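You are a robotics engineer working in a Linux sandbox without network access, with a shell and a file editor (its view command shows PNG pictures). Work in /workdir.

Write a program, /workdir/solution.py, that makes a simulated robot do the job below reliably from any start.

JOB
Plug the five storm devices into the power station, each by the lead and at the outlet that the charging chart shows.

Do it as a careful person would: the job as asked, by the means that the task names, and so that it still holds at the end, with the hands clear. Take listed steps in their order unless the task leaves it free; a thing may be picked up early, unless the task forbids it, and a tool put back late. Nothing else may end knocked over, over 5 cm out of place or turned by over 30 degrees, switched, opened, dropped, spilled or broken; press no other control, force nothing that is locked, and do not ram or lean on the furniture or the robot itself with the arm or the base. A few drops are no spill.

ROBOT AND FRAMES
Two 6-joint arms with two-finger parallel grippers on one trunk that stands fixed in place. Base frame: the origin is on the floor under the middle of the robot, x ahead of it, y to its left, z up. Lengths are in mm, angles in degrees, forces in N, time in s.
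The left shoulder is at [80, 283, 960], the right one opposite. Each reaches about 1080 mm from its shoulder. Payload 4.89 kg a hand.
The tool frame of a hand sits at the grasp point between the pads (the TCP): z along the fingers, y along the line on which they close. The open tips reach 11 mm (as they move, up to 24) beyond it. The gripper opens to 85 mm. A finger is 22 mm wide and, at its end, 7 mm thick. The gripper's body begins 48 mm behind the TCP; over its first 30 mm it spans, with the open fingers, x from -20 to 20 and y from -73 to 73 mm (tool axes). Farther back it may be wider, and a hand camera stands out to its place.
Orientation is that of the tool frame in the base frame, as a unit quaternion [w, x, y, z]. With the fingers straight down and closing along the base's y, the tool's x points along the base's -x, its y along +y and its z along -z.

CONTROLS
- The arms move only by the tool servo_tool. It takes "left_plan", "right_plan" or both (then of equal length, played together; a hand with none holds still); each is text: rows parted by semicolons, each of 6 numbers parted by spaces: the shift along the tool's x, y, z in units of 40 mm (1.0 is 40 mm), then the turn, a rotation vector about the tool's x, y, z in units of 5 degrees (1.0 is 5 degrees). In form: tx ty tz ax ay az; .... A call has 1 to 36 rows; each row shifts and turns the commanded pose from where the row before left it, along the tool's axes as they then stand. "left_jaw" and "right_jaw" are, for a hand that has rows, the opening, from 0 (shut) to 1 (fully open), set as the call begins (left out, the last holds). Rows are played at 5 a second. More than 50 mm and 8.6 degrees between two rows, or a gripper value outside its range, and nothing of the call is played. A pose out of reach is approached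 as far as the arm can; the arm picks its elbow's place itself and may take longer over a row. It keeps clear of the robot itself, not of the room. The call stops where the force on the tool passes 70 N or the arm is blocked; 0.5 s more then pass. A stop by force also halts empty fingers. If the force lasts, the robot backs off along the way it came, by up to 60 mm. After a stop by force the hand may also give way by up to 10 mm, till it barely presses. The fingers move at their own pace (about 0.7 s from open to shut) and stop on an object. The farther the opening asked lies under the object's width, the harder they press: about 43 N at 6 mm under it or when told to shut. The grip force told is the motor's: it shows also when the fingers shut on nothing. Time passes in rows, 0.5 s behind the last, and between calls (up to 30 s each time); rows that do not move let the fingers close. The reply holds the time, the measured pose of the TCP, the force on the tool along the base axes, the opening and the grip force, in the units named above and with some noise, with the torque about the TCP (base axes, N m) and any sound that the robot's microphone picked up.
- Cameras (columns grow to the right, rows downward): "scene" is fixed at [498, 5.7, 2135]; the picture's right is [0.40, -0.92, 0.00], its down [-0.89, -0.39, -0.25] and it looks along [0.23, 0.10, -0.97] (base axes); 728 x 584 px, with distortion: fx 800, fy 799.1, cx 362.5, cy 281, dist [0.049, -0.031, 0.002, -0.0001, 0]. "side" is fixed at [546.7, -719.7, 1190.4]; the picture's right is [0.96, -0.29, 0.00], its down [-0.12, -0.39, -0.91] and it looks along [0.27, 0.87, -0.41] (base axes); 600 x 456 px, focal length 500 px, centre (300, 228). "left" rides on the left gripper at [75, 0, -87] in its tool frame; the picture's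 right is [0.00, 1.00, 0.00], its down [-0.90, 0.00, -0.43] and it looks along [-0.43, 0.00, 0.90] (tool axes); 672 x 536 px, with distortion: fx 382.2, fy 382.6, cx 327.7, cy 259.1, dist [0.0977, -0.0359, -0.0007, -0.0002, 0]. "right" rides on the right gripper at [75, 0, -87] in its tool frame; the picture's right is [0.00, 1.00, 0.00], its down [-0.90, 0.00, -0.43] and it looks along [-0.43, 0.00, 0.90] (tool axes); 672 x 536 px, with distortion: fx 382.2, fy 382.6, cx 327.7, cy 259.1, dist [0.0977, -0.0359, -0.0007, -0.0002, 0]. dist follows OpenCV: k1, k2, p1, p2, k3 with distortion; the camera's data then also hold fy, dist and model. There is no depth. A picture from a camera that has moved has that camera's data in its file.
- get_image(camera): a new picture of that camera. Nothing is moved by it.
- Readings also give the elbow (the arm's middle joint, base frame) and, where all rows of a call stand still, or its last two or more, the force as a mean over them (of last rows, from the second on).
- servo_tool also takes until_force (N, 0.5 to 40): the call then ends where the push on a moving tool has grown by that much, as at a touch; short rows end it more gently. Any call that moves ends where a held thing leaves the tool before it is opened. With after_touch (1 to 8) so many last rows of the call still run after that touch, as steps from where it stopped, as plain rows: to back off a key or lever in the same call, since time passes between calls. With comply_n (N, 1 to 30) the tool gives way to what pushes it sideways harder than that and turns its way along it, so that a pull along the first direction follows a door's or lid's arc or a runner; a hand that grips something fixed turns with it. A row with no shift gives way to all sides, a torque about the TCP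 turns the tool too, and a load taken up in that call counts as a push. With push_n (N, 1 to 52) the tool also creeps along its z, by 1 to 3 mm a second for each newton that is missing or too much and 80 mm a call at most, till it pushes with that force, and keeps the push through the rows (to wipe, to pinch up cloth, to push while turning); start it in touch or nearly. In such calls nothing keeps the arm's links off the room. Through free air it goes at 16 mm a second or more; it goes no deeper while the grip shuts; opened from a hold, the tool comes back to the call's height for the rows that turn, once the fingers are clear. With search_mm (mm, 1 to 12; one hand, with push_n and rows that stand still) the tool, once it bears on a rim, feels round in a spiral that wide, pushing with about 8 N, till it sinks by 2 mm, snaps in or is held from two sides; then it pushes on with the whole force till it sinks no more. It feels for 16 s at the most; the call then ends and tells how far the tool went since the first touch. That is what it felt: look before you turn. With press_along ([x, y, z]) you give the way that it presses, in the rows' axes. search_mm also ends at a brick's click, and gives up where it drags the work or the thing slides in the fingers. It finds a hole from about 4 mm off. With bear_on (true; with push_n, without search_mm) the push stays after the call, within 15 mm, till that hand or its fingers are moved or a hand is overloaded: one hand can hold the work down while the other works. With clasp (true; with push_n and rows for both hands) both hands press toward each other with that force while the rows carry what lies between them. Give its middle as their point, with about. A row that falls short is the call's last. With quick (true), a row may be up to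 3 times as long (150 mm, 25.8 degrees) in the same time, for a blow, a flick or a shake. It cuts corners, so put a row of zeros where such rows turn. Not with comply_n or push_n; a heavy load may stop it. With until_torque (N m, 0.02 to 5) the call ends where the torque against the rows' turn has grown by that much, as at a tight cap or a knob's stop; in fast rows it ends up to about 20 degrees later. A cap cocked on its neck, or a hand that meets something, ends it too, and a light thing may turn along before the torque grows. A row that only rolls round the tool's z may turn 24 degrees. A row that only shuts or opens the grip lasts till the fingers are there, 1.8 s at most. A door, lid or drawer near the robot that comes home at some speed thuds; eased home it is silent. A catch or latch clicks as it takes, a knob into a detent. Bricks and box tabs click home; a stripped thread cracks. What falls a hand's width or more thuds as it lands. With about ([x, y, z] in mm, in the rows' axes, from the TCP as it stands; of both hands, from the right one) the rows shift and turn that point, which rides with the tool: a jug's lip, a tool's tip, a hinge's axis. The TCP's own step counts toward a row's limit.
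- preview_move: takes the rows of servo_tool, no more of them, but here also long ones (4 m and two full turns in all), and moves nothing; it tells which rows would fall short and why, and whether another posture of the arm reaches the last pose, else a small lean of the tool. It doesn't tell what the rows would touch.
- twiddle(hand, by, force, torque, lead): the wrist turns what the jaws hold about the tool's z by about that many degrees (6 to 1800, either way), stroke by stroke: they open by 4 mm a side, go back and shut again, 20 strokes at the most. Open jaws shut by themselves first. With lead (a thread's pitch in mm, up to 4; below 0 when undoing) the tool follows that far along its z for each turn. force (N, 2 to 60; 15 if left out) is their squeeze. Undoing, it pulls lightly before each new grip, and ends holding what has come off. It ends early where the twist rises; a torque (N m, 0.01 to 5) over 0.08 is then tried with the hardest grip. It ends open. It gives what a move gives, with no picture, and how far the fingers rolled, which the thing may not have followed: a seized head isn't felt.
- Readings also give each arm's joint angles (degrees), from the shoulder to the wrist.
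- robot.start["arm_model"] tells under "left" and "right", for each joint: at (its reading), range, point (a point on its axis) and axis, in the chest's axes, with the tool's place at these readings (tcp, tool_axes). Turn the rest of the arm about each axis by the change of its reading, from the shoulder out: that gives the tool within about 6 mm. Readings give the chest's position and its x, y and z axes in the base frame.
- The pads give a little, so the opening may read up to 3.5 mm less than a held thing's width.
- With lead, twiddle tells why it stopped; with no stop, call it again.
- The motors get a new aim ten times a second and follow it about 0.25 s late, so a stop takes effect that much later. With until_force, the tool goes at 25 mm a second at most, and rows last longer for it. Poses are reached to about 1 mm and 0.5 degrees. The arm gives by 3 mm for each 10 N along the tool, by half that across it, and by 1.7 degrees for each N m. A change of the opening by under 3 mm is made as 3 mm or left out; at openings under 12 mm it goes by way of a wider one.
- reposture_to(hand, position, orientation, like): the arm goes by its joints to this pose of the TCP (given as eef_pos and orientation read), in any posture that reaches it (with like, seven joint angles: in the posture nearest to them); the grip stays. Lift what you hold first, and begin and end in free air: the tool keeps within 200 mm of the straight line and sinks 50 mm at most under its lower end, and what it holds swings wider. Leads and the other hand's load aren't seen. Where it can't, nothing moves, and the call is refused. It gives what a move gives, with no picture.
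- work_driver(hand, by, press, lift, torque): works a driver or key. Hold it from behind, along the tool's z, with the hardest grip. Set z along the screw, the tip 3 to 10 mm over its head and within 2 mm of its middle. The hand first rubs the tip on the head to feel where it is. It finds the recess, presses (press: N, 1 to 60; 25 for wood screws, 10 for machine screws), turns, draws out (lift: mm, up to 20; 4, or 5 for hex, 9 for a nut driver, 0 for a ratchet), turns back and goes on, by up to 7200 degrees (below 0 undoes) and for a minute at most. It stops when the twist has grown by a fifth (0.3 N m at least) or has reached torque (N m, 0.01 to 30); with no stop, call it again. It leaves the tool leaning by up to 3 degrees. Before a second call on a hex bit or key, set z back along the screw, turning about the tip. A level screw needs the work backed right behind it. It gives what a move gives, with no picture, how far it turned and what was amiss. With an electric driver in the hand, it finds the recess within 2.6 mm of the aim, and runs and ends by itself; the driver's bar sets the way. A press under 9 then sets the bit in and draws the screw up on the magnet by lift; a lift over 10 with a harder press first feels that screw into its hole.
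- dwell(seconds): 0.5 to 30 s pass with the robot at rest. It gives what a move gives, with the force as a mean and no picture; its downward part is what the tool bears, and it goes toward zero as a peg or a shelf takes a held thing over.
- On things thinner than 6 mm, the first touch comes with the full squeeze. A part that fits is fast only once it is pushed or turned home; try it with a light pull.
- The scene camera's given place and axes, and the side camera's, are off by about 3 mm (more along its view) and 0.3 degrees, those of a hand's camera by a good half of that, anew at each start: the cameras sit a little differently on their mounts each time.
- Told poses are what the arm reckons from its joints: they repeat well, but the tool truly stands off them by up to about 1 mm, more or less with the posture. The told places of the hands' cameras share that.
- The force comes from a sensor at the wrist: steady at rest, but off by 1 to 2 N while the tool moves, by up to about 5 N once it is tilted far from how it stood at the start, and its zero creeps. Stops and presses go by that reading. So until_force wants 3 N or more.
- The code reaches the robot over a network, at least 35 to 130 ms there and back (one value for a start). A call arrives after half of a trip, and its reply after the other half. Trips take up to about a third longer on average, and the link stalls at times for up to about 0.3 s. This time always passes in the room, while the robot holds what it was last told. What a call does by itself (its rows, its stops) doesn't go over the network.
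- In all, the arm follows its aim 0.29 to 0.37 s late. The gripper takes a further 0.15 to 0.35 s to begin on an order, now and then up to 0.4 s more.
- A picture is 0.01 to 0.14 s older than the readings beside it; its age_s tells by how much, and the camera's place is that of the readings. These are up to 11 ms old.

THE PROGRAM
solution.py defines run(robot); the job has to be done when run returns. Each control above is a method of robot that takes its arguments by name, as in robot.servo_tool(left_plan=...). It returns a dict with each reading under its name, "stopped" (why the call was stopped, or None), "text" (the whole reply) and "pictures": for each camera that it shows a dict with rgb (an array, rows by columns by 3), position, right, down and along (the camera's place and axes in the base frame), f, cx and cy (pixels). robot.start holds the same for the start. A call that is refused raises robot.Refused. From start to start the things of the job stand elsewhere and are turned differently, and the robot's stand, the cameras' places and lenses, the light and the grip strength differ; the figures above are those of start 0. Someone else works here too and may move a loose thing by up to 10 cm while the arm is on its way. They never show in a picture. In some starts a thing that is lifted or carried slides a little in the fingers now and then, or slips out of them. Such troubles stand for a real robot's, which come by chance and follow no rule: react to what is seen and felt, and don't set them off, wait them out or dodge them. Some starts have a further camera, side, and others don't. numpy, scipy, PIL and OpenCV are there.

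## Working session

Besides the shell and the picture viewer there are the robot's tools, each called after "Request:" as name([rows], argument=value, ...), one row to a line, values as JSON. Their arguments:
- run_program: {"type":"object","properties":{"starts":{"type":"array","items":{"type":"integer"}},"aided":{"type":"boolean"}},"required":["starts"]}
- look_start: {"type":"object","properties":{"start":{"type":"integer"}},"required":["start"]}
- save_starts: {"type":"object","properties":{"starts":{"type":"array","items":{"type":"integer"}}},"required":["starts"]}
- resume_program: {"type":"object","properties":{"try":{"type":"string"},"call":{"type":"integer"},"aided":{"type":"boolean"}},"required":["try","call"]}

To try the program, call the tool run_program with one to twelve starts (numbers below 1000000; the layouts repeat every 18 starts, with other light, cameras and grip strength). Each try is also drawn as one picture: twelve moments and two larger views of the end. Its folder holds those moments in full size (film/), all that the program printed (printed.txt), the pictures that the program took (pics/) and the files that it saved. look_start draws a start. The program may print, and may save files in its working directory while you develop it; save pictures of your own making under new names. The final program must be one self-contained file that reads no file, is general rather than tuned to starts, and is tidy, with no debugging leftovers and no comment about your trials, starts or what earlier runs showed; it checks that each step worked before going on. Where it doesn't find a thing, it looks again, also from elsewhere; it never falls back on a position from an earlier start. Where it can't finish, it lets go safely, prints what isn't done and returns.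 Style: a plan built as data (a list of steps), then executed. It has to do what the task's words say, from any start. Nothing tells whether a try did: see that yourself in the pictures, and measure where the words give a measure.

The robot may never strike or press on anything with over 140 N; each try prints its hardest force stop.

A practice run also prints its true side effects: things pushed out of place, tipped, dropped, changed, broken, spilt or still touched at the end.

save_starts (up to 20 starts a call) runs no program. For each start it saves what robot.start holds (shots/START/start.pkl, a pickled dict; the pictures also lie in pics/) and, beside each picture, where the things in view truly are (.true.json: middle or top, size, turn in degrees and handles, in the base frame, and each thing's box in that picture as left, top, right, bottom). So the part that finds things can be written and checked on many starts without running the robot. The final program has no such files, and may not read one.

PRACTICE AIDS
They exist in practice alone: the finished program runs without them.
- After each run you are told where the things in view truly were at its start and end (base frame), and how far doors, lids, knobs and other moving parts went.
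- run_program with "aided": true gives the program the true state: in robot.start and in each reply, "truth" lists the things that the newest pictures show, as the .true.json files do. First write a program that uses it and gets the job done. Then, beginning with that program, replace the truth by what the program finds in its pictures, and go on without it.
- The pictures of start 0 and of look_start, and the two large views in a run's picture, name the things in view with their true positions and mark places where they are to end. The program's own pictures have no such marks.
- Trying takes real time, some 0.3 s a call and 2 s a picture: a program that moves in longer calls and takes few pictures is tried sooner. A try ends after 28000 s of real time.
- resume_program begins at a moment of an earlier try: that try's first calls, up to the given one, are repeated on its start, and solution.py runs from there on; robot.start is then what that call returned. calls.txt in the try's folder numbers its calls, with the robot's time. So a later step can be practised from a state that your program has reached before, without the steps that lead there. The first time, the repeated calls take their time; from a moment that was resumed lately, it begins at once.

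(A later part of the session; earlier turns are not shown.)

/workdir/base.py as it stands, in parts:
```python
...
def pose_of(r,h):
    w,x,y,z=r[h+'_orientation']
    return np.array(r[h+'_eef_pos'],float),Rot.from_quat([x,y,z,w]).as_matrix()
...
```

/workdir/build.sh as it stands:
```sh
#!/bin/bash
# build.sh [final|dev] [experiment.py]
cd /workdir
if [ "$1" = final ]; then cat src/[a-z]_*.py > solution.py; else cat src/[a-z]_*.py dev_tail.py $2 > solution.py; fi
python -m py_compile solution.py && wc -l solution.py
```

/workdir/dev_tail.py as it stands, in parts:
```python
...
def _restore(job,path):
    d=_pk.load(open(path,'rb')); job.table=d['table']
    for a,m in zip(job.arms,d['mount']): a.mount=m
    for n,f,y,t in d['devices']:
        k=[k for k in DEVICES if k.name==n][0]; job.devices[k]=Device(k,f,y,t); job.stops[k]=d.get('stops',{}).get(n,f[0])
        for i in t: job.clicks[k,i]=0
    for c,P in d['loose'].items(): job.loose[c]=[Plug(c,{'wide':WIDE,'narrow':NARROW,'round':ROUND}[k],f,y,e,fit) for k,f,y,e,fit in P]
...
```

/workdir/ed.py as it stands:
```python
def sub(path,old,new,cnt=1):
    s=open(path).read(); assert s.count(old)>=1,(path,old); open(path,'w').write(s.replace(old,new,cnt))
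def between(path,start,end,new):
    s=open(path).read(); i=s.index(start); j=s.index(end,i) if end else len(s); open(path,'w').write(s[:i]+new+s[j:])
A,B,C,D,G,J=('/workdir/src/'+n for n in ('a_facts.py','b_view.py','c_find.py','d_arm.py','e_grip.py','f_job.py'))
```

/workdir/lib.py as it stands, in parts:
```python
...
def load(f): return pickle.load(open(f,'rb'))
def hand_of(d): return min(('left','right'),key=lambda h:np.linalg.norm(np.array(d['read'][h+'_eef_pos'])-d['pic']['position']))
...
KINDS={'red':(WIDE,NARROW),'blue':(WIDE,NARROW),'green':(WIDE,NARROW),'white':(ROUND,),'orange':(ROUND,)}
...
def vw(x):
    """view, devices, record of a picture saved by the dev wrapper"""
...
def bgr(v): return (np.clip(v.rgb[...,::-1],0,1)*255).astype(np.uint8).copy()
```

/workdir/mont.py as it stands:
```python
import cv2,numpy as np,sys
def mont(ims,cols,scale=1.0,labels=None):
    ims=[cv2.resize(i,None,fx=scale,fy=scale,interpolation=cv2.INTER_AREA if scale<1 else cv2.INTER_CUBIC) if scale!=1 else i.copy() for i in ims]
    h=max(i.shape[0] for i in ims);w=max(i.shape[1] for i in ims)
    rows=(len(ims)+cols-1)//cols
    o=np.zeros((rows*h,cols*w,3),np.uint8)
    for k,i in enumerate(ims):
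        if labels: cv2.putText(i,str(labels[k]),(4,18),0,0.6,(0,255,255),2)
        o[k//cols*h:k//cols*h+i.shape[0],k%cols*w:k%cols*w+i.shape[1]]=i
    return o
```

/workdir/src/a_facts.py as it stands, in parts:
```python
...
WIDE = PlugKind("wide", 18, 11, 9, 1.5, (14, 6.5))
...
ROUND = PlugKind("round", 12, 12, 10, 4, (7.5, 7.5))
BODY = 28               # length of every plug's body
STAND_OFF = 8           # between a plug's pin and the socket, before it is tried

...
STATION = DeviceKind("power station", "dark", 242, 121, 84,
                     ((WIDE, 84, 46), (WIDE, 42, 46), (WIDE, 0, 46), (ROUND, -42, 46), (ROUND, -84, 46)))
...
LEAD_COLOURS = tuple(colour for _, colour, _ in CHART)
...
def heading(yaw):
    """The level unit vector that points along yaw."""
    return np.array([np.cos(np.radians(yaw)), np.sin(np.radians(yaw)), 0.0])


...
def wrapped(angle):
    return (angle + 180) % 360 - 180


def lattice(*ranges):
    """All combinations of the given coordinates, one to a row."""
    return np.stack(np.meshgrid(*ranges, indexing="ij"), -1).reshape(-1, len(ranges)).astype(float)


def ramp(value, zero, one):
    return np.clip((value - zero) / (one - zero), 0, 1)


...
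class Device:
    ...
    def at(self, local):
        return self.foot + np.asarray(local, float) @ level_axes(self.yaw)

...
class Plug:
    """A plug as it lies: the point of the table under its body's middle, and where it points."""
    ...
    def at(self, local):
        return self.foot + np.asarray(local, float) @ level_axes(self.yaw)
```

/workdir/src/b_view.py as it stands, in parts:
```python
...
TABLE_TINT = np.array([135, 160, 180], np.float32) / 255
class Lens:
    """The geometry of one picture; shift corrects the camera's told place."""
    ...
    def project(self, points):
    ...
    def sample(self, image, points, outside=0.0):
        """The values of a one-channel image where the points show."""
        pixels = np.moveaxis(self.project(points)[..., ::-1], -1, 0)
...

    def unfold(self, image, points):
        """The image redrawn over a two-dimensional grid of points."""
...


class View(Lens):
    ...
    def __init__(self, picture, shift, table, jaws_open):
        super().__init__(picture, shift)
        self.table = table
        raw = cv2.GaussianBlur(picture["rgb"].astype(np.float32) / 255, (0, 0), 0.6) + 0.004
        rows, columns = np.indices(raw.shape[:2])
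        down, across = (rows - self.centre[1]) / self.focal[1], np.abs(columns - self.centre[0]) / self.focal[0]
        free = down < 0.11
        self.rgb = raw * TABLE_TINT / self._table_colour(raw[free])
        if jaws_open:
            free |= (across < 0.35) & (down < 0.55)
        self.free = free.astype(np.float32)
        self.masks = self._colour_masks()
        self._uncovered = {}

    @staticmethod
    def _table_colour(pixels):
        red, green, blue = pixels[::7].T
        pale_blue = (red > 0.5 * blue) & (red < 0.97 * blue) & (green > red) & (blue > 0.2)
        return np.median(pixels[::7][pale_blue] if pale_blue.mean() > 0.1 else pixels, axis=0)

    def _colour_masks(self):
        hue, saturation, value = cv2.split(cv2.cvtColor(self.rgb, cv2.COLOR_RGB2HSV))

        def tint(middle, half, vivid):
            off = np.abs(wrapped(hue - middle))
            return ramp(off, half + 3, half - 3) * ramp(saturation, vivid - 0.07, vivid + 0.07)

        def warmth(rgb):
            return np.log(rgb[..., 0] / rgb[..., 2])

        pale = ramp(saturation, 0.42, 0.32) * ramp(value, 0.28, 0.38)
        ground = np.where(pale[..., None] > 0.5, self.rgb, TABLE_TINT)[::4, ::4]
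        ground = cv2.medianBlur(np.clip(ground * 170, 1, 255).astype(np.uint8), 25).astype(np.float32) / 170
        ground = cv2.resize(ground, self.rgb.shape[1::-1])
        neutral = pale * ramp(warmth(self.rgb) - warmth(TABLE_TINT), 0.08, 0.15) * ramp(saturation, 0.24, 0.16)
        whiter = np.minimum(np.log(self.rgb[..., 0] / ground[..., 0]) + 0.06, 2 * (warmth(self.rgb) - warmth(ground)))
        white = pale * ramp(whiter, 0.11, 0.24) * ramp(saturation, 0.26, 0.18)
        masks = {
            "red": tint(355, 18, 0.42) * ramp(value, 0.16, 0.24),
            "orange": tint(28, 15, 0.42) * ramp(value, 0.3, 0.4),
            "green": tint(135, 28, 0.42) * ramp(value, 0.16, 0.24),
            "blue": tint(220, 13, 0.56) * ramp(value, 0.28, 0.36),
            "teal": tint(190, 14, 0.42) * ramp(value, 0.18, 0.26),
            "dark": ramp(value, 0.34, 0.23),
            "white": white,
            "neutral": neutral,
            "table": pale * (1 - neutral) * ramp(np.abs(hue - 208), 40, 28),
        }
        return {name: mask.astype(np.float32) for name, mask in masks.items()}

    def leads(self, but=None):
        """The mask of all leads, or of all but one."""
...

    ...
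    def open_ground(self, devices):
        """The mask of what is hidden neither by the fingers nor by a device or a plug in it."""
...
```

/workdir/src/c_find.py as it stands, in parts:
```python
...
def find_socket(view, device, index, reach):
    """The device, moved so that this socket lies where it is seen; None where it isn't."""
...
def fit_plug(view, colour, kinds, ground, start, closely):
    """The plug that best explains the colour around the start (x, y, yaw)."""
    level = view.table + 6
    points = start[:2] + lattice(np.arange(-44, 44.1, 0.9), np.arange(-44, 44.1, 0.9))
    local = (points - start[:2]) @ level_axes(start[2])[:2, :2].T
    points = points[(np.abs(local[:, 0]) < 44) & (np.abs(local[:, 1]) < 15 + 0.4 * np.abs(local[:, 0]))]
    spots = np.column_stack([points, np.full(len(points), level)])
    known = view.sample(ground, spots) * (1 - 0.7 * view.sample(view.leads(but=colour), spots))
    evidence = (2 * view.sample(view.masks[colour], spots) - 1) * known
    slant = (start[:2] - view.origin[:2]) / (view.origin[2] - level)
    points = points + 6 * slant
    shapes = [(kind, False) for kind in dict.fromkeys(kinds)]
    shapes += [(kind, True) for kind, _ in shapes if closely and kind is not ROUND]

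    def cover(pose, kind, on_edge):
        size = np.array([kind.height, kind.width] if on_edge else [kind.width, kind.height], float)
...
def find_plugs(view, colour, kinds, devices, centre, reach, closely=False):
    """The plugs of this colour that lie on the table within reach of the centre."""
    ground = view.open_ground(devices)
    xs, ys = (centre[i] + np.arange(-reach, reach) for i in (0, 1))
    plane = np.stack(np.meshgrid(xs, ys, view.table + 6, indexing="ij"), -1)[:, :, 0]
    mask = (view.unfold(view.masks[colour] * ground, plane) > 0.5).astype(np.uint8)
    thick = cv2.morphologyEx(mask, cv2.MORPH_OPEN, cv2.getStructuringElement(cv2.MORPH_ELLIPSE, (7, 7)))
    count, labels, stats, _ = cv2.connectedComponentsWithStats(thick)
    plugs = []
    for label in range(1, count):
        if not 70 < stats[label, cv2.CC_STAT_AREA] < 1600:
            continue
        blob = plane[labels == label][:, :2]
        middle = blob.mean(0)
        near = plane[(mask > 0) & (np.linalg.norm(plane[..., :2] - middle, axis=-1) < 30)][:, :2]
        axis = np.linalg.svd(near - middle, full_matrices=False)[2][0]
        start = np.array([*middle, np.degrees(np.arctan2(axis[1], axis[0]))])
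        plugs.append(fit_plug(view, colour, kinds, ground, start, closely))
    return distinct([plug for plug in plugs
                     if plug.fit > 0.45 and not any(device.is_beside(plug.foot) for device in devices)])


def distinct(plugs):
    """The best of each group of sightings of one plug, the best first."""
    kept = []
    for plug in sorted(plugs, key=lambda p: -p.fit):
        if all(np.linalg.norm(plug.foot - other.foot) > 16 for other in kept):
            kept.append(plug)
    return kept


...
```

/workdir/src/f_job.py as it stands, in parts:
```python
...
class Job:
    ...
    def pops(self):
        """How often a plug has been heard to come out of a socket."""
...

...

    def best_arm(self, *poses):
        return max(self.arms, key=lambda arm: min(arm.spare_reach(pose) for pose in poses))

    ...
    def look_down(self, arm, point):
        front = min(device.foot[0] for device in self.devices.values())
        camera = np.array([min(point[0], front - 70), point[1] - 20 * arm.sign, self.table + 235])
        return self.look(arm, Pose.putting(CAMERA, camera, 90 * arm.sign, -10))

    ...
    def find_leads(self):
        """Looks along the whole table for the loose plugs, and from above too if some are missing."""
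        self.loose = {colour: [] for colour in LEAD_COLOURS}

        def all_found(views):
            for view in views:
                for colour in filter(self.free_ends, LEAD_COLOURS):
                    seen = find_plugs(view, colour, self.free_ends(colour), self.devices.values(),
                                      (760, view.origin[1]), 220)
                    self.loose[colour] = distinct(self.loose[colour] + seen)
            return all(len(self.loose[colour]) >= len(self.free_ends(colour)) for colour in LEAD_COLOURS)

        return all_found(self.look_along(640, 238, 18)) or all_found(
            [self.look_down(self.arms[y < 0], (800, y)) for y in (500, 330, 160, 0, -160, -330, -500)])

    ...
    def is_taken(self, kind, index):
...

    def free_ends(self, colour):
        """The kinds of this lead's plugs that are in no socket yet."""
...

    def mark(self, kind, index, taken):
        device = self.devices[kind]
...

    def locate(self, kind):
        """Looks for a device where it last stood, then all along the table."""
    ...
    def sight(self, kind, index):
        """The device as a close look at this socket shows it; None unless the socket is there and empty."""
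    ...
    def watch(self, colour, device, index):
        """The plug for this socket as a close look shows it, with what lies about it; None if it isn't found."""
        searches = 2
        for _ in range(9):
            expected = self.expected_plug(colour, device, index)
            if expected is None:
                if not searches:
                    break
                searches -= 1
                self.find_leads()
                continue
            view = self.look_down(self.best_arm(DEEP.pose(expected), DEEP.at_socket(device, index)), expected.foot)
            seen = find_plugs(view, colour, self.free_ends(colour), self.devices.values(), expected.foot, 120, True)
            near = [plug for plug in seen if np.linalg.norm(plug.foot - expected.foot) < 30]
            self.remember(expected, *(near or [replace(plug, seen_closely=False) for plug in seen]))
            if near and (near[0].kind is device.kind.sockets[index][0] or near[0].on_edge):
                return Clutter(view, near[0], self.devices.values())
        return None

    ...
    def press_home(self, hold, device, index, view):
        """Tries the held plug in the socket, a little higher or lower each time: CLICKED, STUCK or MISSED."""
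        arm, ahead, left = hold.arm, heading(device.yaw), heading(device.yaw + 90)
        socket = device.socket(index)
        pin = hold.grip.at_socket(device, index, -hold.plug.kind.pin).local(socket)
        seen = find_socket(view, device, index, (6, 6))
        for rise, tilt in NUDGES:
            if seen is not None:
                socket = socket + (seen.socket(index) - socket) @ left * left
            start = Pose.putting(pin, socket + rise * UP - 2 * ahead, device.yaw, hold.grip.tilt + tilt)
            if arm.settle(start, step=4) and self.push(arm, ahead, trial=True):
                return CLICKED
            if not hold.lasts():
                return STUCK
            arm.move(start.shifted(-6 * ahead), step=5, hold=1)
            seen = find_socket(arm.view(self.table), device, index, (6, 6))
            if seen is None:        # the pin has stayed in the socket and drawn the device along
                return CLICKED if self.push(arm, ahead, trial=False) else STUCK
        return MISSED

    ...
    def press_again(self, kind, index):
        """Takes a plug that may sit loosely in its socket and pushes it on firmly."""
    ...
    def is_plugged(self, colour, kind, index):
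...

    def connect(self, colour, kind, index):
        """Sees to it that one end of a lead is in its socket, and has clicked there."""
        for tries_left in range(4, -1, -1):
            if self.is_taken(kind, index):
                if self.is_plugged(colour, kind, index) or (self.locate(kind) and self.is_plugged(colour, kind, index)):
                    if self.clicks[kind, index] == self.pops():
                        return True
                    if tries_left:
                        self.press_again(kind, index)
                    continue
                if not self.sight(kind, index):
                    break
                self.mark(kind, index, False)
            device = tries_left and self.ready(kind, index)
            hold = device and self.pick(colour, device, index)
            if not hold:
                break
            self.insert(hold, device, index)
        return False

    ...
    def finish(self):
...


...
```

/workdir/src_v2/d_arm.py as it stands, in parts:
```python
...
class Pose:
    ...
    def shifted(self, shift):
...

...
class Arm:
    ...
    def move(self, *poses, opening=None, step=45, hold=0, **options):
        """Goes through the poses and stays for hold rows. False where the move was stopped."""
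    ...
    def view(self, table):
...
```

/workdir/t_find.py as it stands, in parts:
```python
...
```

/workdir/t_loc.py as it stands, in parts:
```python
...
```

View /workdir/v/a.png

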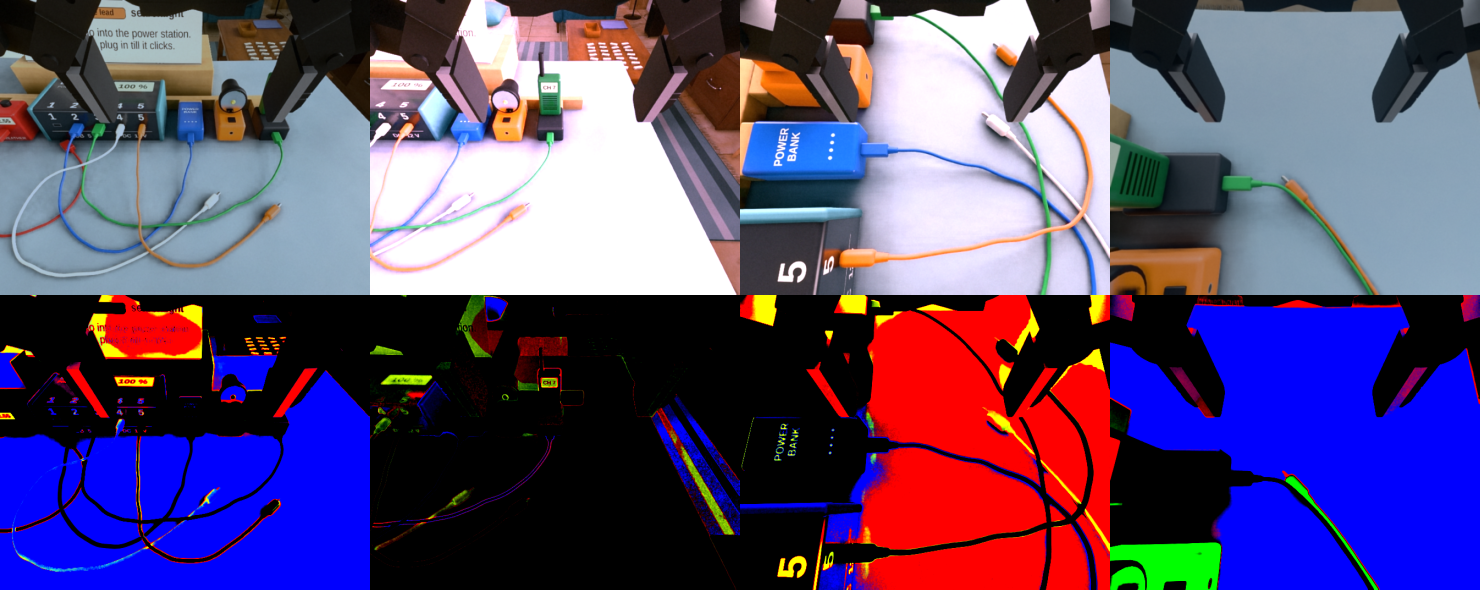

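```bash
cd /workdir && cat > t1.py <<'E'
from lib import *
rows=[]
for run in sorted(glob.glob('runs/02[568]_*')):
  per={}
  for x in sorted(glob.glob(run+'/p*_find_leads.pkl')+glob.glob(run+'/p*_watch.pkl')):
    d=load(x); h=hand_of(d); L=Lens(d['pic'],pose_of(d['read'],h)[1]@d['mount'][h]); rgb=d['pic']['rgb'].astype(np.float32)
    for t in d['truth']:
        if t['name']=='white round plug' and t['centre'][2]<749:
            p=Plug('white',ROUND,np.array([*t['centre'][:2],740.]),t['yaw']+90)
            u=L.project(p.foot)
            if not(60<u[0]<600 and 30<u[1]<290): continue
            a=np.array([np.median(L.sample(rgb[...,i],p.at(lattice(np.arange(-8,9,2),[-2,0,2],[10])))) for i in range(3)])
            b=np.array([np.median(L.sample(rgb[...,i],p.at(lattice(np.arange(-20,21,4),[-30,-22,22,30],[0])))) for i in range(3)])
            per.setdefault((h,'watch' in x),[]).append(np.r_[a,b])
  for k,v in per.items(): rows.append((run[5:],k,np.median(v,0)))
rows.sort(key=lambda r:np.log(r[2][0]/r[2][3]))
for r in rows[:9]+rows[20::12]+rows[-4:]:
    a,b=r[2][:3],r[2][3:]; f=lambda v:-np.log(1-v/265)
    print(r[0],r[1],a.astype(int),b.astype(int),'logR %.2f warm %.2f'%(np.log(a[0]/b[0]),np.log(a[0]/b[0]*b[2]/a[2])),'| expanded logR %.2f warm %.2f'%(np.log(f(a[0])/f(b[0])),np.log(f(a[0])/f(b[0])*f(b[2])/f(a[2]))))
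print(len(rows))
E
python t1.py
```

```text
026_start40 ('right', True) [254 254 254] [205 233 251] logR 0.21 warm 0.20 | expanded logR 0.77 warm 0.69
025_start20 ('right', False) [241 239 234] [191 215 224] logR 0.24 warm 0.19 | expanded logR 0.65 warm 0.50
025_start20 ('right', True) [253 253 244] [200 225 234] logR 0.24 warm 0.19 | expanded logR 0.81 warm 0.64
025_start23 ('right', False) [254 254 254] [200 243 251] logR 0.24 warm 0.23 | expanded logR 0.83 warm 0.74
026_start40 ('right', False) [254 254 253] [196 223 241] logR 0.25 warm 0.20 | expanded logR 0.85 warm 0.58
028_start46 ('right', True) [219 231 237] [168 205 230] logR 0.26 warm 0.23 | expanded logR 0.56 warm 0.45
028_start41 ('right', False) [251 254 254] [192 230 252] logR 0.27 warm 0.26 | expanded logR 0.83 warm 0.76
026_start43 ('right', False) [254 253 251] [194 218 232] logR 0.27 warm 0.19 | expanded logR 0.90 warm 0.55
028_start48 ('right', False) [218 232 246] [166 204 238] logR 0.27 warm 0.24 | expanded logR 0.56 warm 0.41
025_start20 ('left', False) [254 254 251] [184 208 220] logR 0.32 warm 0.20 | expanded logR 1.01 warm 0.50
025_start29 ('right', False) [238 251 253] [166 200 220] logR 0.36 warm 0.22 | expanded logR 0.84 warm 0.27
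026_start29 ('left', True) [240 235 228] [165 188 199] logR 0.37 warm 0.24 | expanded logR 0.89 warm 0.54
028_start47 ('left', False) [209 211 218] [137 163 187] logR 0.42 warm 0.27 | expanded logR 0.75 warm 0.41
025_start23 ('left', True) [234 243 240] [150 183 198] logR 0.44 warm 0.25 | expanded logR 0.94 warm 0.40
028_start41 ('left', True) [228 238 248] [139 171 196] logR 0.49 warm 0.25 | expanded logR 0.97 warm 0.24
028_start53 ('right', True) [213 213 208] [126 148 156] logR 0.53 warm 0.24 | expanded logR 0.93 warm 0.39
026_start36 ('right', False) [245 235 230] [142 160 171] logR 0.54 warm 0.25 | expanded logR 1.22 warm 0.56
028_start49 ('right', True) [211 215 214] [122 146 158] logR 0.55 warm 0.24 | expanded logR 0.95 warm 0.35
028_start49 ('right', False) [212 215 214] [122 145 158] logR 0.55 warm 0.24 | expanded logR 0.96 warm 0.35
91
```

```bash
cd /workdir && cat > t1.py <<'E'
from lib import *
for n in (23,24,25,26,32,33,35,73,74,79,80):
    x=glob.glob(f'runs/028_start44/p{n:03d}*')[0]
    d=load(x); h=hand_of(d); L=Lens(d['pic'],pose_of(d['read'],h)[1]@d['mount'][h]); rgb=d['pic']['rgb'].astype(np.float32)
    for t in d['truth']:
        if t['name']=='white round plug' and t['centre'][2]<749:
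            p=Plug('white',ROUND,np.array([*t['centre'][:2],740.]),t['yaw']+90)
            a=np.array([np.median(L.sample(rgb[...,i],p.at(lattice(np.arange(-8,9,2),[-2,0,2],[10])))) for i in range(3)])
            b=np.array([np.median(L.sample(rgb[...,i],p.at(lattice(np.arange(-20,21,4),[-30,-22,22,30],[0])))) for i in range(3)])
            print(n,h,L.project(p.foot),a,b,'logR %.2f warm %.2f'%(np.log(a[0]/b[0]),np.log(a[0]/b[0]*b[2]/a[2])))
E
python t1.py 2>/dev/null; python - <<'E'
from lib import *
d=load(glob.glob('runs/028_start44/p073*')[0]); print(d['pic'].keys())
cv2.imwrite('v/a.png',cv2.resize(np.ascontiguousarray(d['pic']['rgb'][::-1,::-1,::-1][250:536,0:560]),None,fx=2,fy=2))
E
```

```text
23 left [ 78.5 171.1] [254.3 253.8 253.5] [195.2 221.4 228.1] logR 0.26 warm 0.16
23 left [832.4  44.7] [0. 0. 0.] [0. 0. 0.] logR nan warm nan
24 right [296.6 176.2] [254.5 254.3 235.6] [196.2 208.3 200.5] logR 0.26 warm 0.10
24 right [851.1  49.2] [0. 0. 0.] [0. 0. 0.] logR nan warm nan
25 right [508.2 174.9] [255.  254.7 234.2] [195.  205.4 198.6] logR 0.27 warm 0.10
25 right [851.1  49.3] [0. 0. 0.] [0. 0. 0.] logR nan warm nan
26 left [-130.9 -200.6] [0. 0. 0.] [0. 0. 0.] logR nan warm nan
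26 left [ 785.2 -200.1] [0. 0. 0.] [0. 0. 0.] logR nan warm nan
32 left [411.3 -36.3] [0. 0. 0.] [0. 0. 0.] logR nan warm nan
32 left [495.6 736.9] [0. 0. 0.] [0. 0. 0.] logR nan warm nan
33 left [398.8  79.1] [254.1 253.4 253.8] [184.2 214.6 222.2] logR 0.32 warm 0.19
33 left [485.6 770.1] [0. 0. 0.] [0. 0. 0.] logR nan warm nan
35 right [215.8 219.7] [254.7 231.8 209.2] [171.8 180.6 175.3] logR 0.39 warm 0.22
35 right [-130.9 -200.6] [0. 0. 0.] [0. 0. 0.] logR nan warm nan
73 right [287.3 166.6] [252.5 253.  233.8] [189.  198.4 192.5] logR 0.29 warm 0.10
74 right [502.9 165.2] [253.7 253.6 233.4] [185.5 194.3 188.6] logR 0.31 warm 0.10
79 right [205.2 305. ] [229.4 208.8 186.4] [173.7 179.1 167.1] logR 0.28 warm 0.17
80 right [174.7   1.9] [0. 0. 0.] [76.6 80.4 77.6] logR -inf warm nan
dict_keys(['position', 'right', 'down', 'along', 'f', 'cx', 'cy', 'fy', 'dist', 'model', 'age_s', 'rgb'])
```

View /workdir/v/a.png

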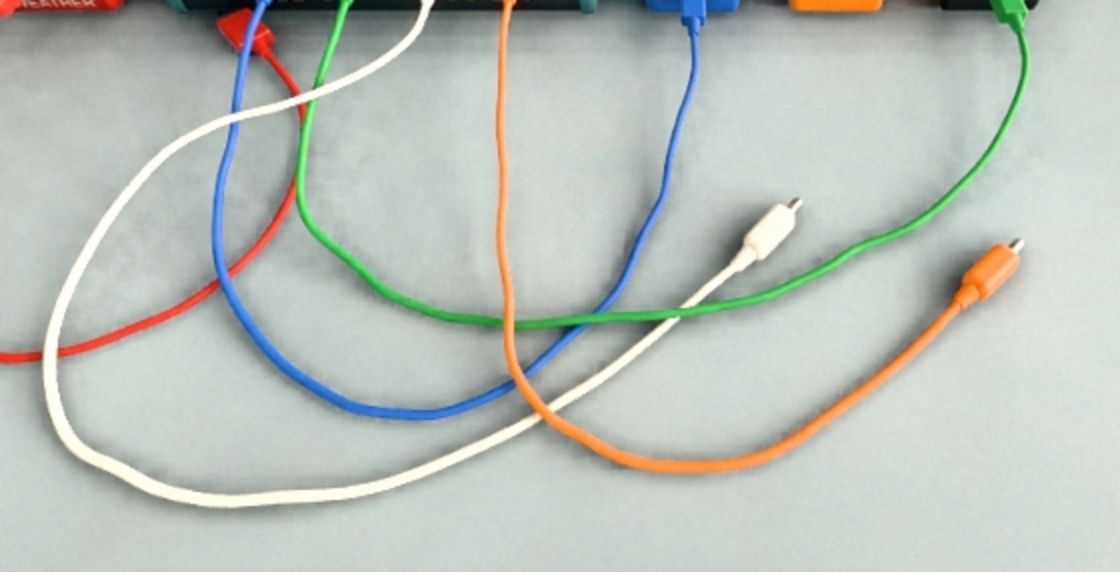

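```bash
cd /workdir && cat > t_pl.py <<'E'
from lib import *
import sys
from multiprocessing import Pool
def one(x):
    v,D,d=vw(x); out=[]
    devs=list(D.values())
    if len(devs)<6: return out
    ground=v.open_ground(devs)
    for c in LEAD_COLOURS:
        T=[t for t in d['truth'] if t['name'].startswith(c) and 'plug' in t['name']]
        centre=(760,v.origin[1]); reach=220 if 'find_leads' in x else 130
        F=find_plugs(v,c,KINDS[c],devs,centre,reach,'watch' in x)
        used=set()
        for t in T:
            if t['centre'][2]>752: continue
            p=Plug(c,ROUND,np.array([*t['centre'][:2],741.]),t['yaw']+90)
            m=[(np.linalg.norm(f.foot[:2]-p.foot[:2]),i) for i,f in enumerate(F)]
            vis=v.sample(ground,p.at(lattice((-30,0,25),(-12,12),[5]))).min()>0.9 and np.abs(p.foot[:2]-centre).max()<reach-30
            if m and min(m)[0]<14:
                f=F[min(m)[1]]; used.add(min(m)[1])
                if vis: out.append(('hit',x,c,f.fit,abs(wrapped(2*(f.yaw-p.yaw)))/2,abs((f.foot-p.foot)@heading(p.yaw+90))))
            elif vis: out.append(('miss',x,c,p.foot[:2]))
        out+=[('false',x,c,f.foot[:2],round(f.fit,2)) for i,f in enumerate(F) if i not in used]
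    return out
X=sorted(sum((glob.glob(f'runs/{a}*/p*_watch.pkl')+glob.glob(f'runs/{a}*/p*_find_leads.pkl') for a in sys.argv[1:]),[]))
with Pool(2) as P: R=sum(P.map(one,X),[])
pickle.dump(R,open('t_pl.pkl','wb'))
print(len(X),'pictures')
for c in LEAD_COLOURS:
    H=np.array([r[3:] for r in R if r[0]=='hit' and r[2]==c])
    print(c,'hit',len(H),'miss',sum(r[0]=='miss' and r[2]==c for r in R),'false',sum(r[0]=='false' and r[2]==c for r in R),'fit p5 %.2f'%np.percentile(H[:,0],5),'yaw p95 %.1f side p95 %.1f'%tuple(np.percentile(H[:,1:],95,axis=0)))
E
time python t_pl.py 028; cp t_pl.pkl t_pl0.pkl
python - <<'E'
from ed import *
between(B,"        self.rgb = raw * TABLE_TINT","    def _colour_masks",'''        if jaws_open:
            free |= (across < 0.35) & (down < 0.55)
        self.free = free.astype(np.float32)
        self.rgb = raw * TABLE_TINT / self._table_colour(raw)
        self.masks = self._colour_masks(glaring=ramp(raw[..., 0], 0.92, 0.98))
        self._uncovered = {}

    def _table_colour(self, raw):
        points = lattice(np.arange(600, 920, 4), np.arange(-480, 520, 4), [self.table])
        colours = np.column_stack([self.sample(raw[..., i] * self.free, points) for i in range(3)])
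        pale = colours[colours.min(1) > np.maximum(0.5 * colours.max(1), 0.2)]
        return np.median(pale if len(pale) > 20 else raw.reshape(-1, 3), axis=0)

''')
sub(B,"def _colour_masks(self):","def _colour_masks(self, glaring):")
sub(B,'''        whiter = np.minimum(np.log(self.rgb[..., 0] / ground[..., 0]) + 0.06, 2 * (warmth(self.rgb) - warmth(ground)))
''','''        whiter = np.minimum(np.log(self.rgb[..., 0] / ground[..., 0]) + 0.06,
                            2 * (warmth(self.rgb) - warmth(ground)) + 0.3 * glaring)
''')
sub(B,'"table": pale * (1 - neutral) *','"table": pale * (1 - np.maximum(neutral, white)) *')
sub(C,"(1 - 0.7 * view.sample","(1 - 0.85 * view.sample")
sub(C,'''    thick = cv2.morphologyEx(mask, cv2.MORPH_OPEN, cv2.getStructuringElement(cv2.MORPH_ELLIPSE, (7, 7)))
''','''    disc = cv2.getStructuringElement(cv2.MORPH_ELLIPSE, (7, 7))
    crossed = cv2.dilate(view.unfold(view.leads(but=colour), plane), np.ones((3, 3))) > 0.5
    mask |= cv2.morphologyEx(mask, cv2.MORPH_CLOSE, disc, iterations=2) & crossed
    thick = cv2.morphologyEx(mask, cv2.MORPH_OPEN, disc)
''')
E
time python t_pl.py 028
```

```text
372 pictures
red hit 96 miss 0 false 0 fit p5 0.72 yaw p95 2.8 side p95 3.0
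blue hit 94 miss 0 false 0 fit p5 0.74 yaw p95 3.2 side p95 4.9
green hit 94 miss 0 false 0 fit p5 0.73 yaw p95 2.5 side p95 4.5
white hit 88 miss 18 false 2 fit p5 0.64 yaw p95 3.1 side p95 2.2
orange hit 97 miss 14 false 0 fit p5 0.59 yaw p95 2.0 side p95 2.8
372 pictures
red hit 96 miss 0 false 0 fit p5 0.72 yaw p95 2.9 side p95 3.0
blue hit 94 miss 0 false 0 fit p5 0.74 yaw p95 3.2 side p95 4.9
green hit 94 miss 0 false 0 fit p5 0.75 yaw p95 2.5 side p95 4.5
white hit 101 miss 5 false 4 fit p5 0.58 yaw p95 5.9 side p95 2.1
orange hit 103 miss 8 false 0 fit p5 0.50 yaw p95 2.0 side p95 3.2
real	0m46.892s
user	1m27.455s
sys	0m4.450s

real	0m50.123s
user	1m33.484s
sys	0m5.475s
```

```bash
cd /workdir && cat > t_pl2.py <<'E'
from lib import *
import sys
R=[r for r in load('t_pl.pkl') if r[0]!='hit' or r[4]>6]
ims=[];lab=[];seen=set()
for r in R:
    if r[0]=='hit':
        d=load(r[1]); c=[t['centre'] for t in d['truth'] if t['name'].startswith(r[2]) and 'plug' in t['name'] and t['centre'][2]<752]; c=min(c,key=lambda q:abs(q[1]-d['pic']['position'][1]))[:2]
    else: c=r[3]
    key=(r[0],r[1].split('/')[1],r[2],'watch' in r[1],round(c[1]/40))
    if key in seen: continue
    seen.add(key); print(r[0],r[1][5:-4],r[2:],)
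    v,D,d=vw(r[1]); a,b=np.meshgrid(np.arange(45,-45,-.5),np.arange(45,-45,-.5),indexing='ij'); P=np.stack([a+c[0],b+c[1],0*a+746],-1)
    ims.append(np.hstack([v.unfold(bgr(v),P),cv2.cvtColor((v.unfold(v.masks[r[2]],P)*255).astype(np.uint8),cv2.COLOR_GRAY2BGR)])); lab.append(r[0]+r[1][9:21])
cv2.imwrite('v/a.png',mont(ims[:16],4,0.9,lab[:16]))
E
python t_pl2.py
```

```text
miss 028_start41/p025_find_leads ('white', array([ 724., -348.]))
false 028_start42/p026_find_leads ('white', array([ 711.4, -574.4]), np.float64(0.67))
miss 028_start44/p034_watch ('white', array([ 730., -228.]))
false 028_start44/p072_find_leads ('white', array([783.1,  12.4]), np.float64(0.49))
miss 028_start44/p073_find_leads ('white', array([ 719., -236.]))
miss 028_start44/p073_find_leads ('orange', array([ 700., -332.]))
hit 028_start44/p074_find_leads ('white', np.float64(0.6665168470865189), np.float64(89.18300639925576), np.float64(0.6798051731014692))
miss 028_start45/p072_find_leads ('orange', array([ 670., -323.]))
miss 028_start46/p072_find_leads ('orange', array([ 797., -370.]))
false 028_start53/p061_find_leads ('white', array([773.9, -29. ]), np.float64(0.71))
```

View /workdir/v/a.png

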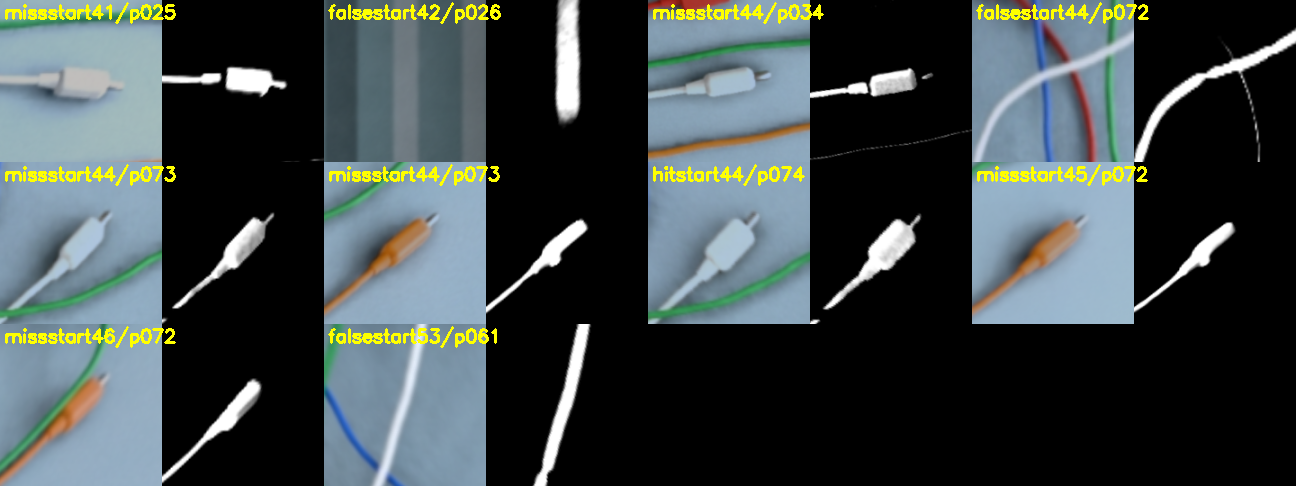

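```bash
cd /workdir && cat > t1.py <<'E'
from lib import *
import lib
_fp=fit_plug
def fp(*a):
    p=_fp(*a); v=a[0]
    fl=[v.sample(v.masks[m],p.at(lattice(np.arange(-16,17,2),s*np.arange(12,28,2),[0]))).mean() for m in ('table','neutral') for s in (1,-1)]
    print('   fit',p.foot[:2],round(p.yaw),round(p.fit,2),np.round(np.array(fl)*100)); return p
lib.fit_plug=fp
for x,col,c in (('028_start41/p025','white',(724,-348)),('028_start44/p034','white',(730,-228)),('028_start44/p073','white',(719,-236)),('028_start44/p074','white',(719,-236)),('028_start45/p072','orange',(670,-323)),('028_start44/p073','orange',(700,-332))):
    v,D,d=vw('runs/'+x); print(x)
    find_plugs(v,col,[ROUND],D.values(),c,60,False)
    hsv=cv2.cvtColor(v.rgb,cv2.COLOR_RGB2HSV); P=np.array([c[0],c[1],746.])+np.outer(np.arange(-8,9,2),heading(45))
    if col=='orange': print([ (round(v.sample(hsv[...,0],p[None])[0]),round(v.sample(hsv[...,1],p[None])[0]*100)) for p in P])
E
python t1.py
```

```text
028_start41/p025
   fit [ 723.9 -349. ] -92 0.39 [84. 76. 16. 24.]
028_start44/p034
   fit [ 729.5 -227.2] -80 0.37 [ 72. 100.   0.   0.]
028_start44/p073
   fit [ 718.4 -236.2] -44 0.45 [99. 78.  0.  0.]
028_start44/p074
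   fit [ 717.5 -236.6] -44 0.67 [88. 70.  6.  0.]
028_start45/p072
   fit [ 668.5 -320.9] -49 0.34 [100. 100.   0.   0.]
[(218, 13), (21, 23), (26, 27), (26, 42), (27, 49), (28, 58), (28, 73), (36, 30), (210, 22)]
028_start44/p073
   fit [ 699.7 -329.8] -49 0.43 [100. 100.   0.   0.]
[(211, 18), (30, 10), (25, 26), (26, 33), (28, 54), (29, 57), (30, 72), (29, 71), (134, 11)]
```

```bash
cd /workdir && python - <<'E'
from ed import *
sub(B,'tint(28, 15, 0.42)','tint(28, 15, 0.33)')
sub(C,'if plug.fit > 0.45 and','if plug.fit > 0.25 and')
E
time python t_pl.py 025 026 028; python - <<'E'
from lib import *
R=load('t_pl.pkl')
for w in ('watch','find_leads'):
    print(w,'false',sorted([(float(r[4]),r[2][0]) for r in R if r[0]=='false' and w in r[1]])[::-1][:30])
    print(w,'low hits',sorted([(round(float(r[3]),2),r[2][0]) for r in R if r[0]=='hit' and w in r[1]])[:20],'miss',[(r[1][5:21],r[2]) for r in R if r[0]=='miss' and w in r[1]])
E
```

```text
683 pictures
red hit 188 miss 0 false 0 fit p5 0.72 yaw p95 3.0 side p95 3.6
blue hit 204 miss 0 false 0 fit p5 0.74 yaw p95 3.1 side p95 4.7
green hit 202 miss 0 false 0 fit p5 0.74 yaw p95 2.8 side p95 3.9
white hit 202 miss 0 false 10 fit p5 0.53 yaw p95 3.8 side p95 2.4
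orange hit 189 miss 0 false 4 fit p5 0.59 yaw p95 2.0 side p95 2.8
watch false [(0.63, 'o'), (0.45, 'o')]
watch low hits [(0.37, 'w'), (0.55, 'o'), (0.55, 'o'), (0.56, 'o'), (0.56, 'o'), (0.56, 'o'), (0.57, 'w'), (0.62, 'g'), (0.62, 'g'), (0.62, 'g'), (0.63, 'g'), (0.64, 'g'), (0.64, 'w'), (0.65, 'g'), (0.65, 'r'), (0.67, 'g'), (0.67, 'w'), (0.68, 'w'), (0.68, 'w'), (0.68, 'w')] miss []
find_leads false [(0.71, 'w'), (0.67, 'w'), (0.63, 'w'), (0.57, 'o'), (0.53, 'o'), (0.49, 'w'), (0.39, 'w'), (0.39, 'w'), (0.35, 'w'), (0.35, 'w'), (0.34, 'w'), (0.33, 'w')]
find_leads low hits [(0.29, 'w'), (0.32, 'w'), (0.36, 'w'), (0.39, 'w'), (0.45, 'w'), (0.5, 'w'), (0.52, 'w'), (0.52, 'w'), (0.53, 'w'), (0.53, 'w'), (0.55, 'b'), (0.55, 'o'), (0.55, 'w'), (0.56, 'w'), (0.56, 'w'), (0.57, 'o'), (0.57, 'w'), (0.58, 'o'), (0.58, 'o'), (0.58, 'o')] miss []
real	1m39.278s
user	3m5.375s
sys	0m10.112s
```

```bash
cd /workdir && python t_pl2.py
```

```text
false 025_start20/p047_watch ('orange', array([643.5, -29.5]), np.float64(0.45))
false 025_start29/p021_find_leads ('white', array([995.8, 580.3]), np.float64(0.34))
false 025_start29/p062_find_leads ('white', array([996.8, 578.4]), np.float64(0.33))
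false 026_start29/p021_find_leads ('white', array([993.3, 579.2]), np.float64(0.35))
false 028_start42/p026_find_leads ('white', array([ 711.4, -574.4]), np.float64(0.67))
false 028_start42/p049_watch ('orange', array([636.9, 139.9]), np.float64(0.63))
false 028_start44/p072_find_leads ('white', array([783.1,  12.4]), np.float64(0.49))
hit 028_start44/p073_find_leads ('white', np.float64(0.4474863421140373), np.float64(89.84656722041899), np.float64(0.09835111093924187))
false 028_start53/p026_find_leads ('orange', array([ 995.3, -434. ]), np.float64(0.53))
false 028_start53/p061_find_leads ('white', array([773.9, -29. ]), np.float64(0.71))
```

View /workdir/v/a.png

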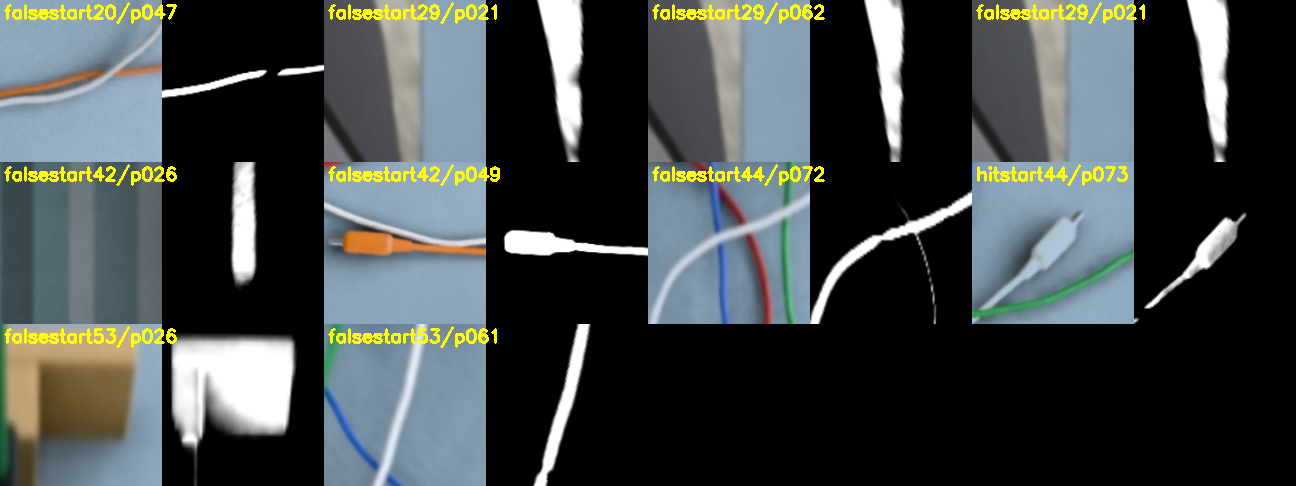

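```bash
cd /workdir && python - <<'E'
from ed import *
sub(B,"white = pale * ramp(whiter, 0.11, 0.24) * ramp(saturation, 0.26, 0.18)","white = ramp(whiter, 0.11, 0.24) * ramp(saturation, 0.26, 0.18) * ramp(value, 0.42, 0.54)")
sub(C,"other.foot) > 16 for other in kept","other.foot) > 24 for other in kept")
sub(A,"STAND_OFF = 8           #","STAND_OFF = 15          #")
sub(J,'''                                      (760, view.origin[1]), 220)
''','''                                      (self.front() - 100, view.origin[1]), 210)
''')
sub(J,'''            return all(len(self.loose[colour]) >= len(self.free_ends(colour)) for colour in LEAD_COLOURS)
''','''            return all(sum(plug.fit > 0.45 for plug in self.loose[colour]) >= len(self.free_ends(colour))
                       for colour in LEAD_COLOURS)
''')
sub(J,'''        front = min(device.foot[0] for device in self.devices.values())
        camera = np.array([min(point[0], front - 70),''','''        camera = np.array([min(point[0], self.front() - 70),''')
sub(J,'''    def best_arm(self''','''    def front(self):
        """How far ahead the row of devices begins."""
        return min(device.foot[0] for device in self.devices.values())

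    def best_arm(self''')
sub(J,"(800, y)) for y in","(self.front(), y)) for y in")
sub(J,'''            seen = find_plugs(view, colour, self.free_ends(colour), self.devices.values(), expected.foot, 120, True)
''','''            seen = find_plugs(view, colour, self.free_ends(colour), self.devices.values(), expected.foot, 120, True)
            seen = [plug for plug in seen if plug.fit > 0.3 + 0.1 * searches]
''')
sub(J,'''            arm.move(start.shifted(-6 * ahead), step=5, hold=1)
            seen = find_socket(arm.view(self.table), device, index, (6, 6))
            if seen is None:        # the pin has stayed in the socket and drawn the device along
''','''            arm.move(start.shifted((2 - STAND_OFF) * ahead), step=5, hold=1)
            before, seen = seen, find_socket(arm.view(self.table), device, index, (6, 6))
            if before and not seen:     # the pin has stayed in the socket and drawn the device along
''')
between(J,"            if self.is_taken(kind, index):\n                if self.is_plugged","            device = tries_left and",'''            if self.is_taken(kind, index):
                clicked = self.clicks[kind, index] == self.pops()
                if clicked and self.is_plugged(colour, kind, index):
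                    return True
                if self.locate(kind) and self.sight(kind, index):
                    self.mark(kind, index, False)
                elif not self.is_plugged(colour, kind, index):
                    break
                elif clicked or not tries_left:
                    return clicked
                else:
                    self.press_again(kind, index)
                    continue
''')
E
sed -n '/def connect/,/def release/p' src/f_job.py; python t_pl.py 028 | tail -3; python t_loc.py 028 | tail; python t_find.py 028
```

```text
    def connect(self, colour, kind, index):
        """Sees to it that one end of a lead is in its socket, and has clicked there."""
        for tries_left in range(4, -1, -1):
            if self.is_taken(kind, index):
                clicked = self.clicks[kind, index] == self.pops()
                if clicked and self.is_plugged(colour, kind, index):
                    return True
                if self.locate(kind) and self.sight(kind, index):
                    self.mark(kind, index, False)
                elif not self.is_plugged(colour, kind, index):
                    break
                elif clicked or not tries_left:
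                    return clicked
                else:
                    self.press_again(kind, index)
                    continue
            device = tries_left and self.ready(kind, index)
            hold = device and self.pick(colour, device, index)
            if not hold:
                break
            self.insert(hold, device, index)
        return False

    def release(self):
green hit 94 miss 0 false 0 fit p5 0.75 yaw p95 2.5 side p95 4.5
white hit 106 miss 0 false 4 fit p5 0.51 yaw p95 67.9 side p95 2.1
orange hit 111 miss 0 false 2 fit p5 0.56 yaw p95 2.0 side p95 2.8
runs/028_start45/p020_locate.pkl walkie-talkie [ 0.8  4.1 -0.1 99.9]
runs/028_start45/p021_locate.pkl walkie-talkie [ 1.4  4.4 -0.2 99.9]
runs/028_start49/p020_locate.pkl walkie-talkie [-0.6 -4.4  0.2 94.8]
battery fan 28 mean [ 0.9 -0.3 -0.1 98.9] sd [0.8 1.  0.3 1.6] min score 94.0
weather radio 24 mean [ 1.4 -1.2 -0.7 92. ] sd [0.8 0.9 0.3 3. ] min score 84.0
power station 25 mean [ 2.6 -0.1 -0.  97.1] sd [1.2 1.  0.3 2.3] min score 90.0
power bank 10 mean [ 0.1 -0.7  0.4 98.8] sd [1.  0.7 0.5 1.4] min score 95.0
searchlight 19 mean [ 0.7 -0.5  0.3 94.8] sd [1.2 1.2 1.1 0.8] min score 93.0
walkie-talkie 29 mean [ 0.1  1.7  0.  98.8] sd [1.4 2.  0.5 1.3] min score 95.0
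028_start41  |fan 0.91 2,-0,1 |radi 0.82 -1,-1,1 |stat 0.82 -1,-1,-0 |bank 0.85 -2,0,1 |sear 0.84 -2,-0,-1 |walk 0.98 0,3,-5
028_start42  |fan 0.97 1,-1,-2 |radi 0.82 -2,-3,1 |stat 0.89 -0,-1,0 |bank 0.85 -2,-0,1 |sear 0.91 -2,-1,-2 |walk 0.89 -2,2,-4
028_start44  |fan 0.89 1,-1,-1 |radi 0.82 -1,-3,1 |stat 0.92 -1,-1,-0 |bank 0.92 @-202 |sear 0.86 0,0,-1 |walk 0.99 1,3,-4
028_start45  |fan 0.89 -0,0,-0 |radi 0.75 -1,1,-0 |stat 0.89 -0,0,0 |bank 0.90 @-203 |sear 0.87 0,0,1 |walk 1.00 1,5,-6
028_start46  |fan 0.90 3,-0,-2 |radi 0.85 2,-1,-1 |stat 0.92 1,1,-0 |bank 0.92 @-200 |sear 0.84 1,1,0 |walk 0.96 1,2,-3
028_start47  |fan 0.89 1,-1,-0 |radi 0.83 -2,-3,0 |stat 0.86 -2,-1,0 |bank 0.86 -4,-1,0 |sear 0.86 -5,-4,3 |walk 0.99 -2,4,-6
028_start48  |fan 0.91 2,-0,3 |radi 0.80 0,-0,0 |stat 0.84 -1,-0,-0 |bank 0.83 @-193 |sear 0.84 -2,0,-0 |walk 0.97 -2,3,-7
028_start49  |fan 0.87 3,-1,1 |radi 0.78 0,-1,0 |stat 0.76 -2,-1,-0 |bank 0.80 -2,-2,1 |sear 0.83 -3,0,-2 |walk 0.92 -5,-6,4
028_start50  |fan 0.90 3,-1,-1 |radi 0.85 -0,-2,-0 |stat 0.92 1,-1,-0 |bank 0.89 0,-1,2 |sear 0.86 @-286 |walk 0.98 2,3,-5
028_start51  |fan 0.99 -0,-2,2 |radi 0.81 -1,2,-1 |stat 0.91 -1,-1,1 |bank 0.87 @-48 |sear 0.86 -1,-1,-1 |walk 0.91 -3,2,-2
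028_start52  |fan 0.88 4,-3,1 |radi 0.81 1,-4,0 |stat 0.90 -0,-2,-0 |bank 0.89 -1,-2,-0 |sear 0.84 -1,-0,-2 |walk 0.96 -3,-1,-1
028_start53  |fan 0.82 -0,0,-2 |radi 0.80 -2,-2,-0 |stat 0.80 -4,-1,-0 |bank 0.78 @-197 |sear 0.81 -4,-2,1 |walk 0.88 -7,-4,1
```

```bash
cd /workdir && python - <<'E'
from ed import *
sub(J,'''                if self.locate(kind) and self.sight(kind, index):
                    self.mark''','''                self.locate(kind)
                if self.sight(kind, index):
                    self.mark''')
E
cat > ex/e3.py <<'E'

def experiment(robot):
    job=Job(robot); _restore(job,'/workdir/runs/028_start44/s0144.pkl')
    job.loose['red']=[Plug('red',WIDE,np.array([832,-208,job.table]),-60,False,.9)]
    job.connect('red',STATION,0)
    job.finish()
E
./build.sh dev ex/e3.py
```

```text
1426 solution.py
```

Request:
resume_program(try="028_start44", call=191, aided=true)

```text
start 44: the program ran to its end; ended at 658 s after 168 calls; force stops 0; side effects: none; picture: runs/029_start44/film.png
truly, at the start (base frame, mm): red lead middle [735.0, 118.0, 742.0]; red wide plug middle [775.0, -120.0, 745.0], turned -171.0 degrees; red narrow plug middle [695.0, 355.0, 745.0], turned 9.0 degrees; blue lead middle [804.0, -136.0, 742.0]; blue wide plug middle [817.0, 135.0, 745.0], turned -3.0 degrees; blue narrow plug middle [793.0, -406.0, 745.0], turned 177.0 degrees; green lead middle [722.0, -8.0, 742.0]; green wide plug middle [691.0, 292.0, 745.0], turned 6.0 degrees; green narrow plug middle [754.0, -307.0, 745.0], turned -174.0 degrees; white lead middle [677.0, 69.0, 742.0]; white round plug middle [730.0, -228.0, 746.0], turned -170.0 degrees; white round plug middle [626.0, 367.0, 746.0], turned 10.0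 degrees; orange lead middle [686.0, -151.0, 742.0]; orange round plug middle [661.0, 70.0, 746.0], turned 7.0 degrees; orange round plug middle [713.0, -371.0, 746.0], turned -173.0 degrees; battery fan middle [865.0, 323.0, 821.0], turned -90.0 degrees
truly, at the end (base frame, mm): red lead middle [721.0, 81.0, 754.0]; red wide plug middle [856.0, 64.0, 786.0], turned -90.0 degrees; red narrow plug middle [716.0, 266.0, 745.0], turned 0.0 degrees; blue lead middle [802.0, -169.0, 746.0]; blue wide plug middle [856.0, 22.0, 785.0], turned -91.0 degrees; blue narrow plug middle [794.0, -419.0, 745.0], turned 152.0 degrees; green lead middle [702.0, -18.0, 742.0]; green wide plug middle [691.0, 280.0, 745.0], turned 2.0 degrees; green narrow plug middle [754.0, -309.0, 745.0], turned -172.0 degrees; white lead middle [669.0, 68.0, 742.0]; white round plug middle [728.0, -226.0, 746.0], turned -162.0 degrees; white round plug middle [626.0, 367.0, 746.0], turned 10.0 degrees; orange lead middle [683.0, -151.0, 742.0]; orange round plug middle [660.0, 70.0, 746.0], turned 3.0 degrees; orange round plug middle [713.0, -371.0, 746.0], turned -173.0 degrees
connected 1 {'tow': '111', 'shift': '00', 'grasp': '11', 'push': '000001', 'find_leads': '1'} t 658.4 pics 21 wall 621
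```

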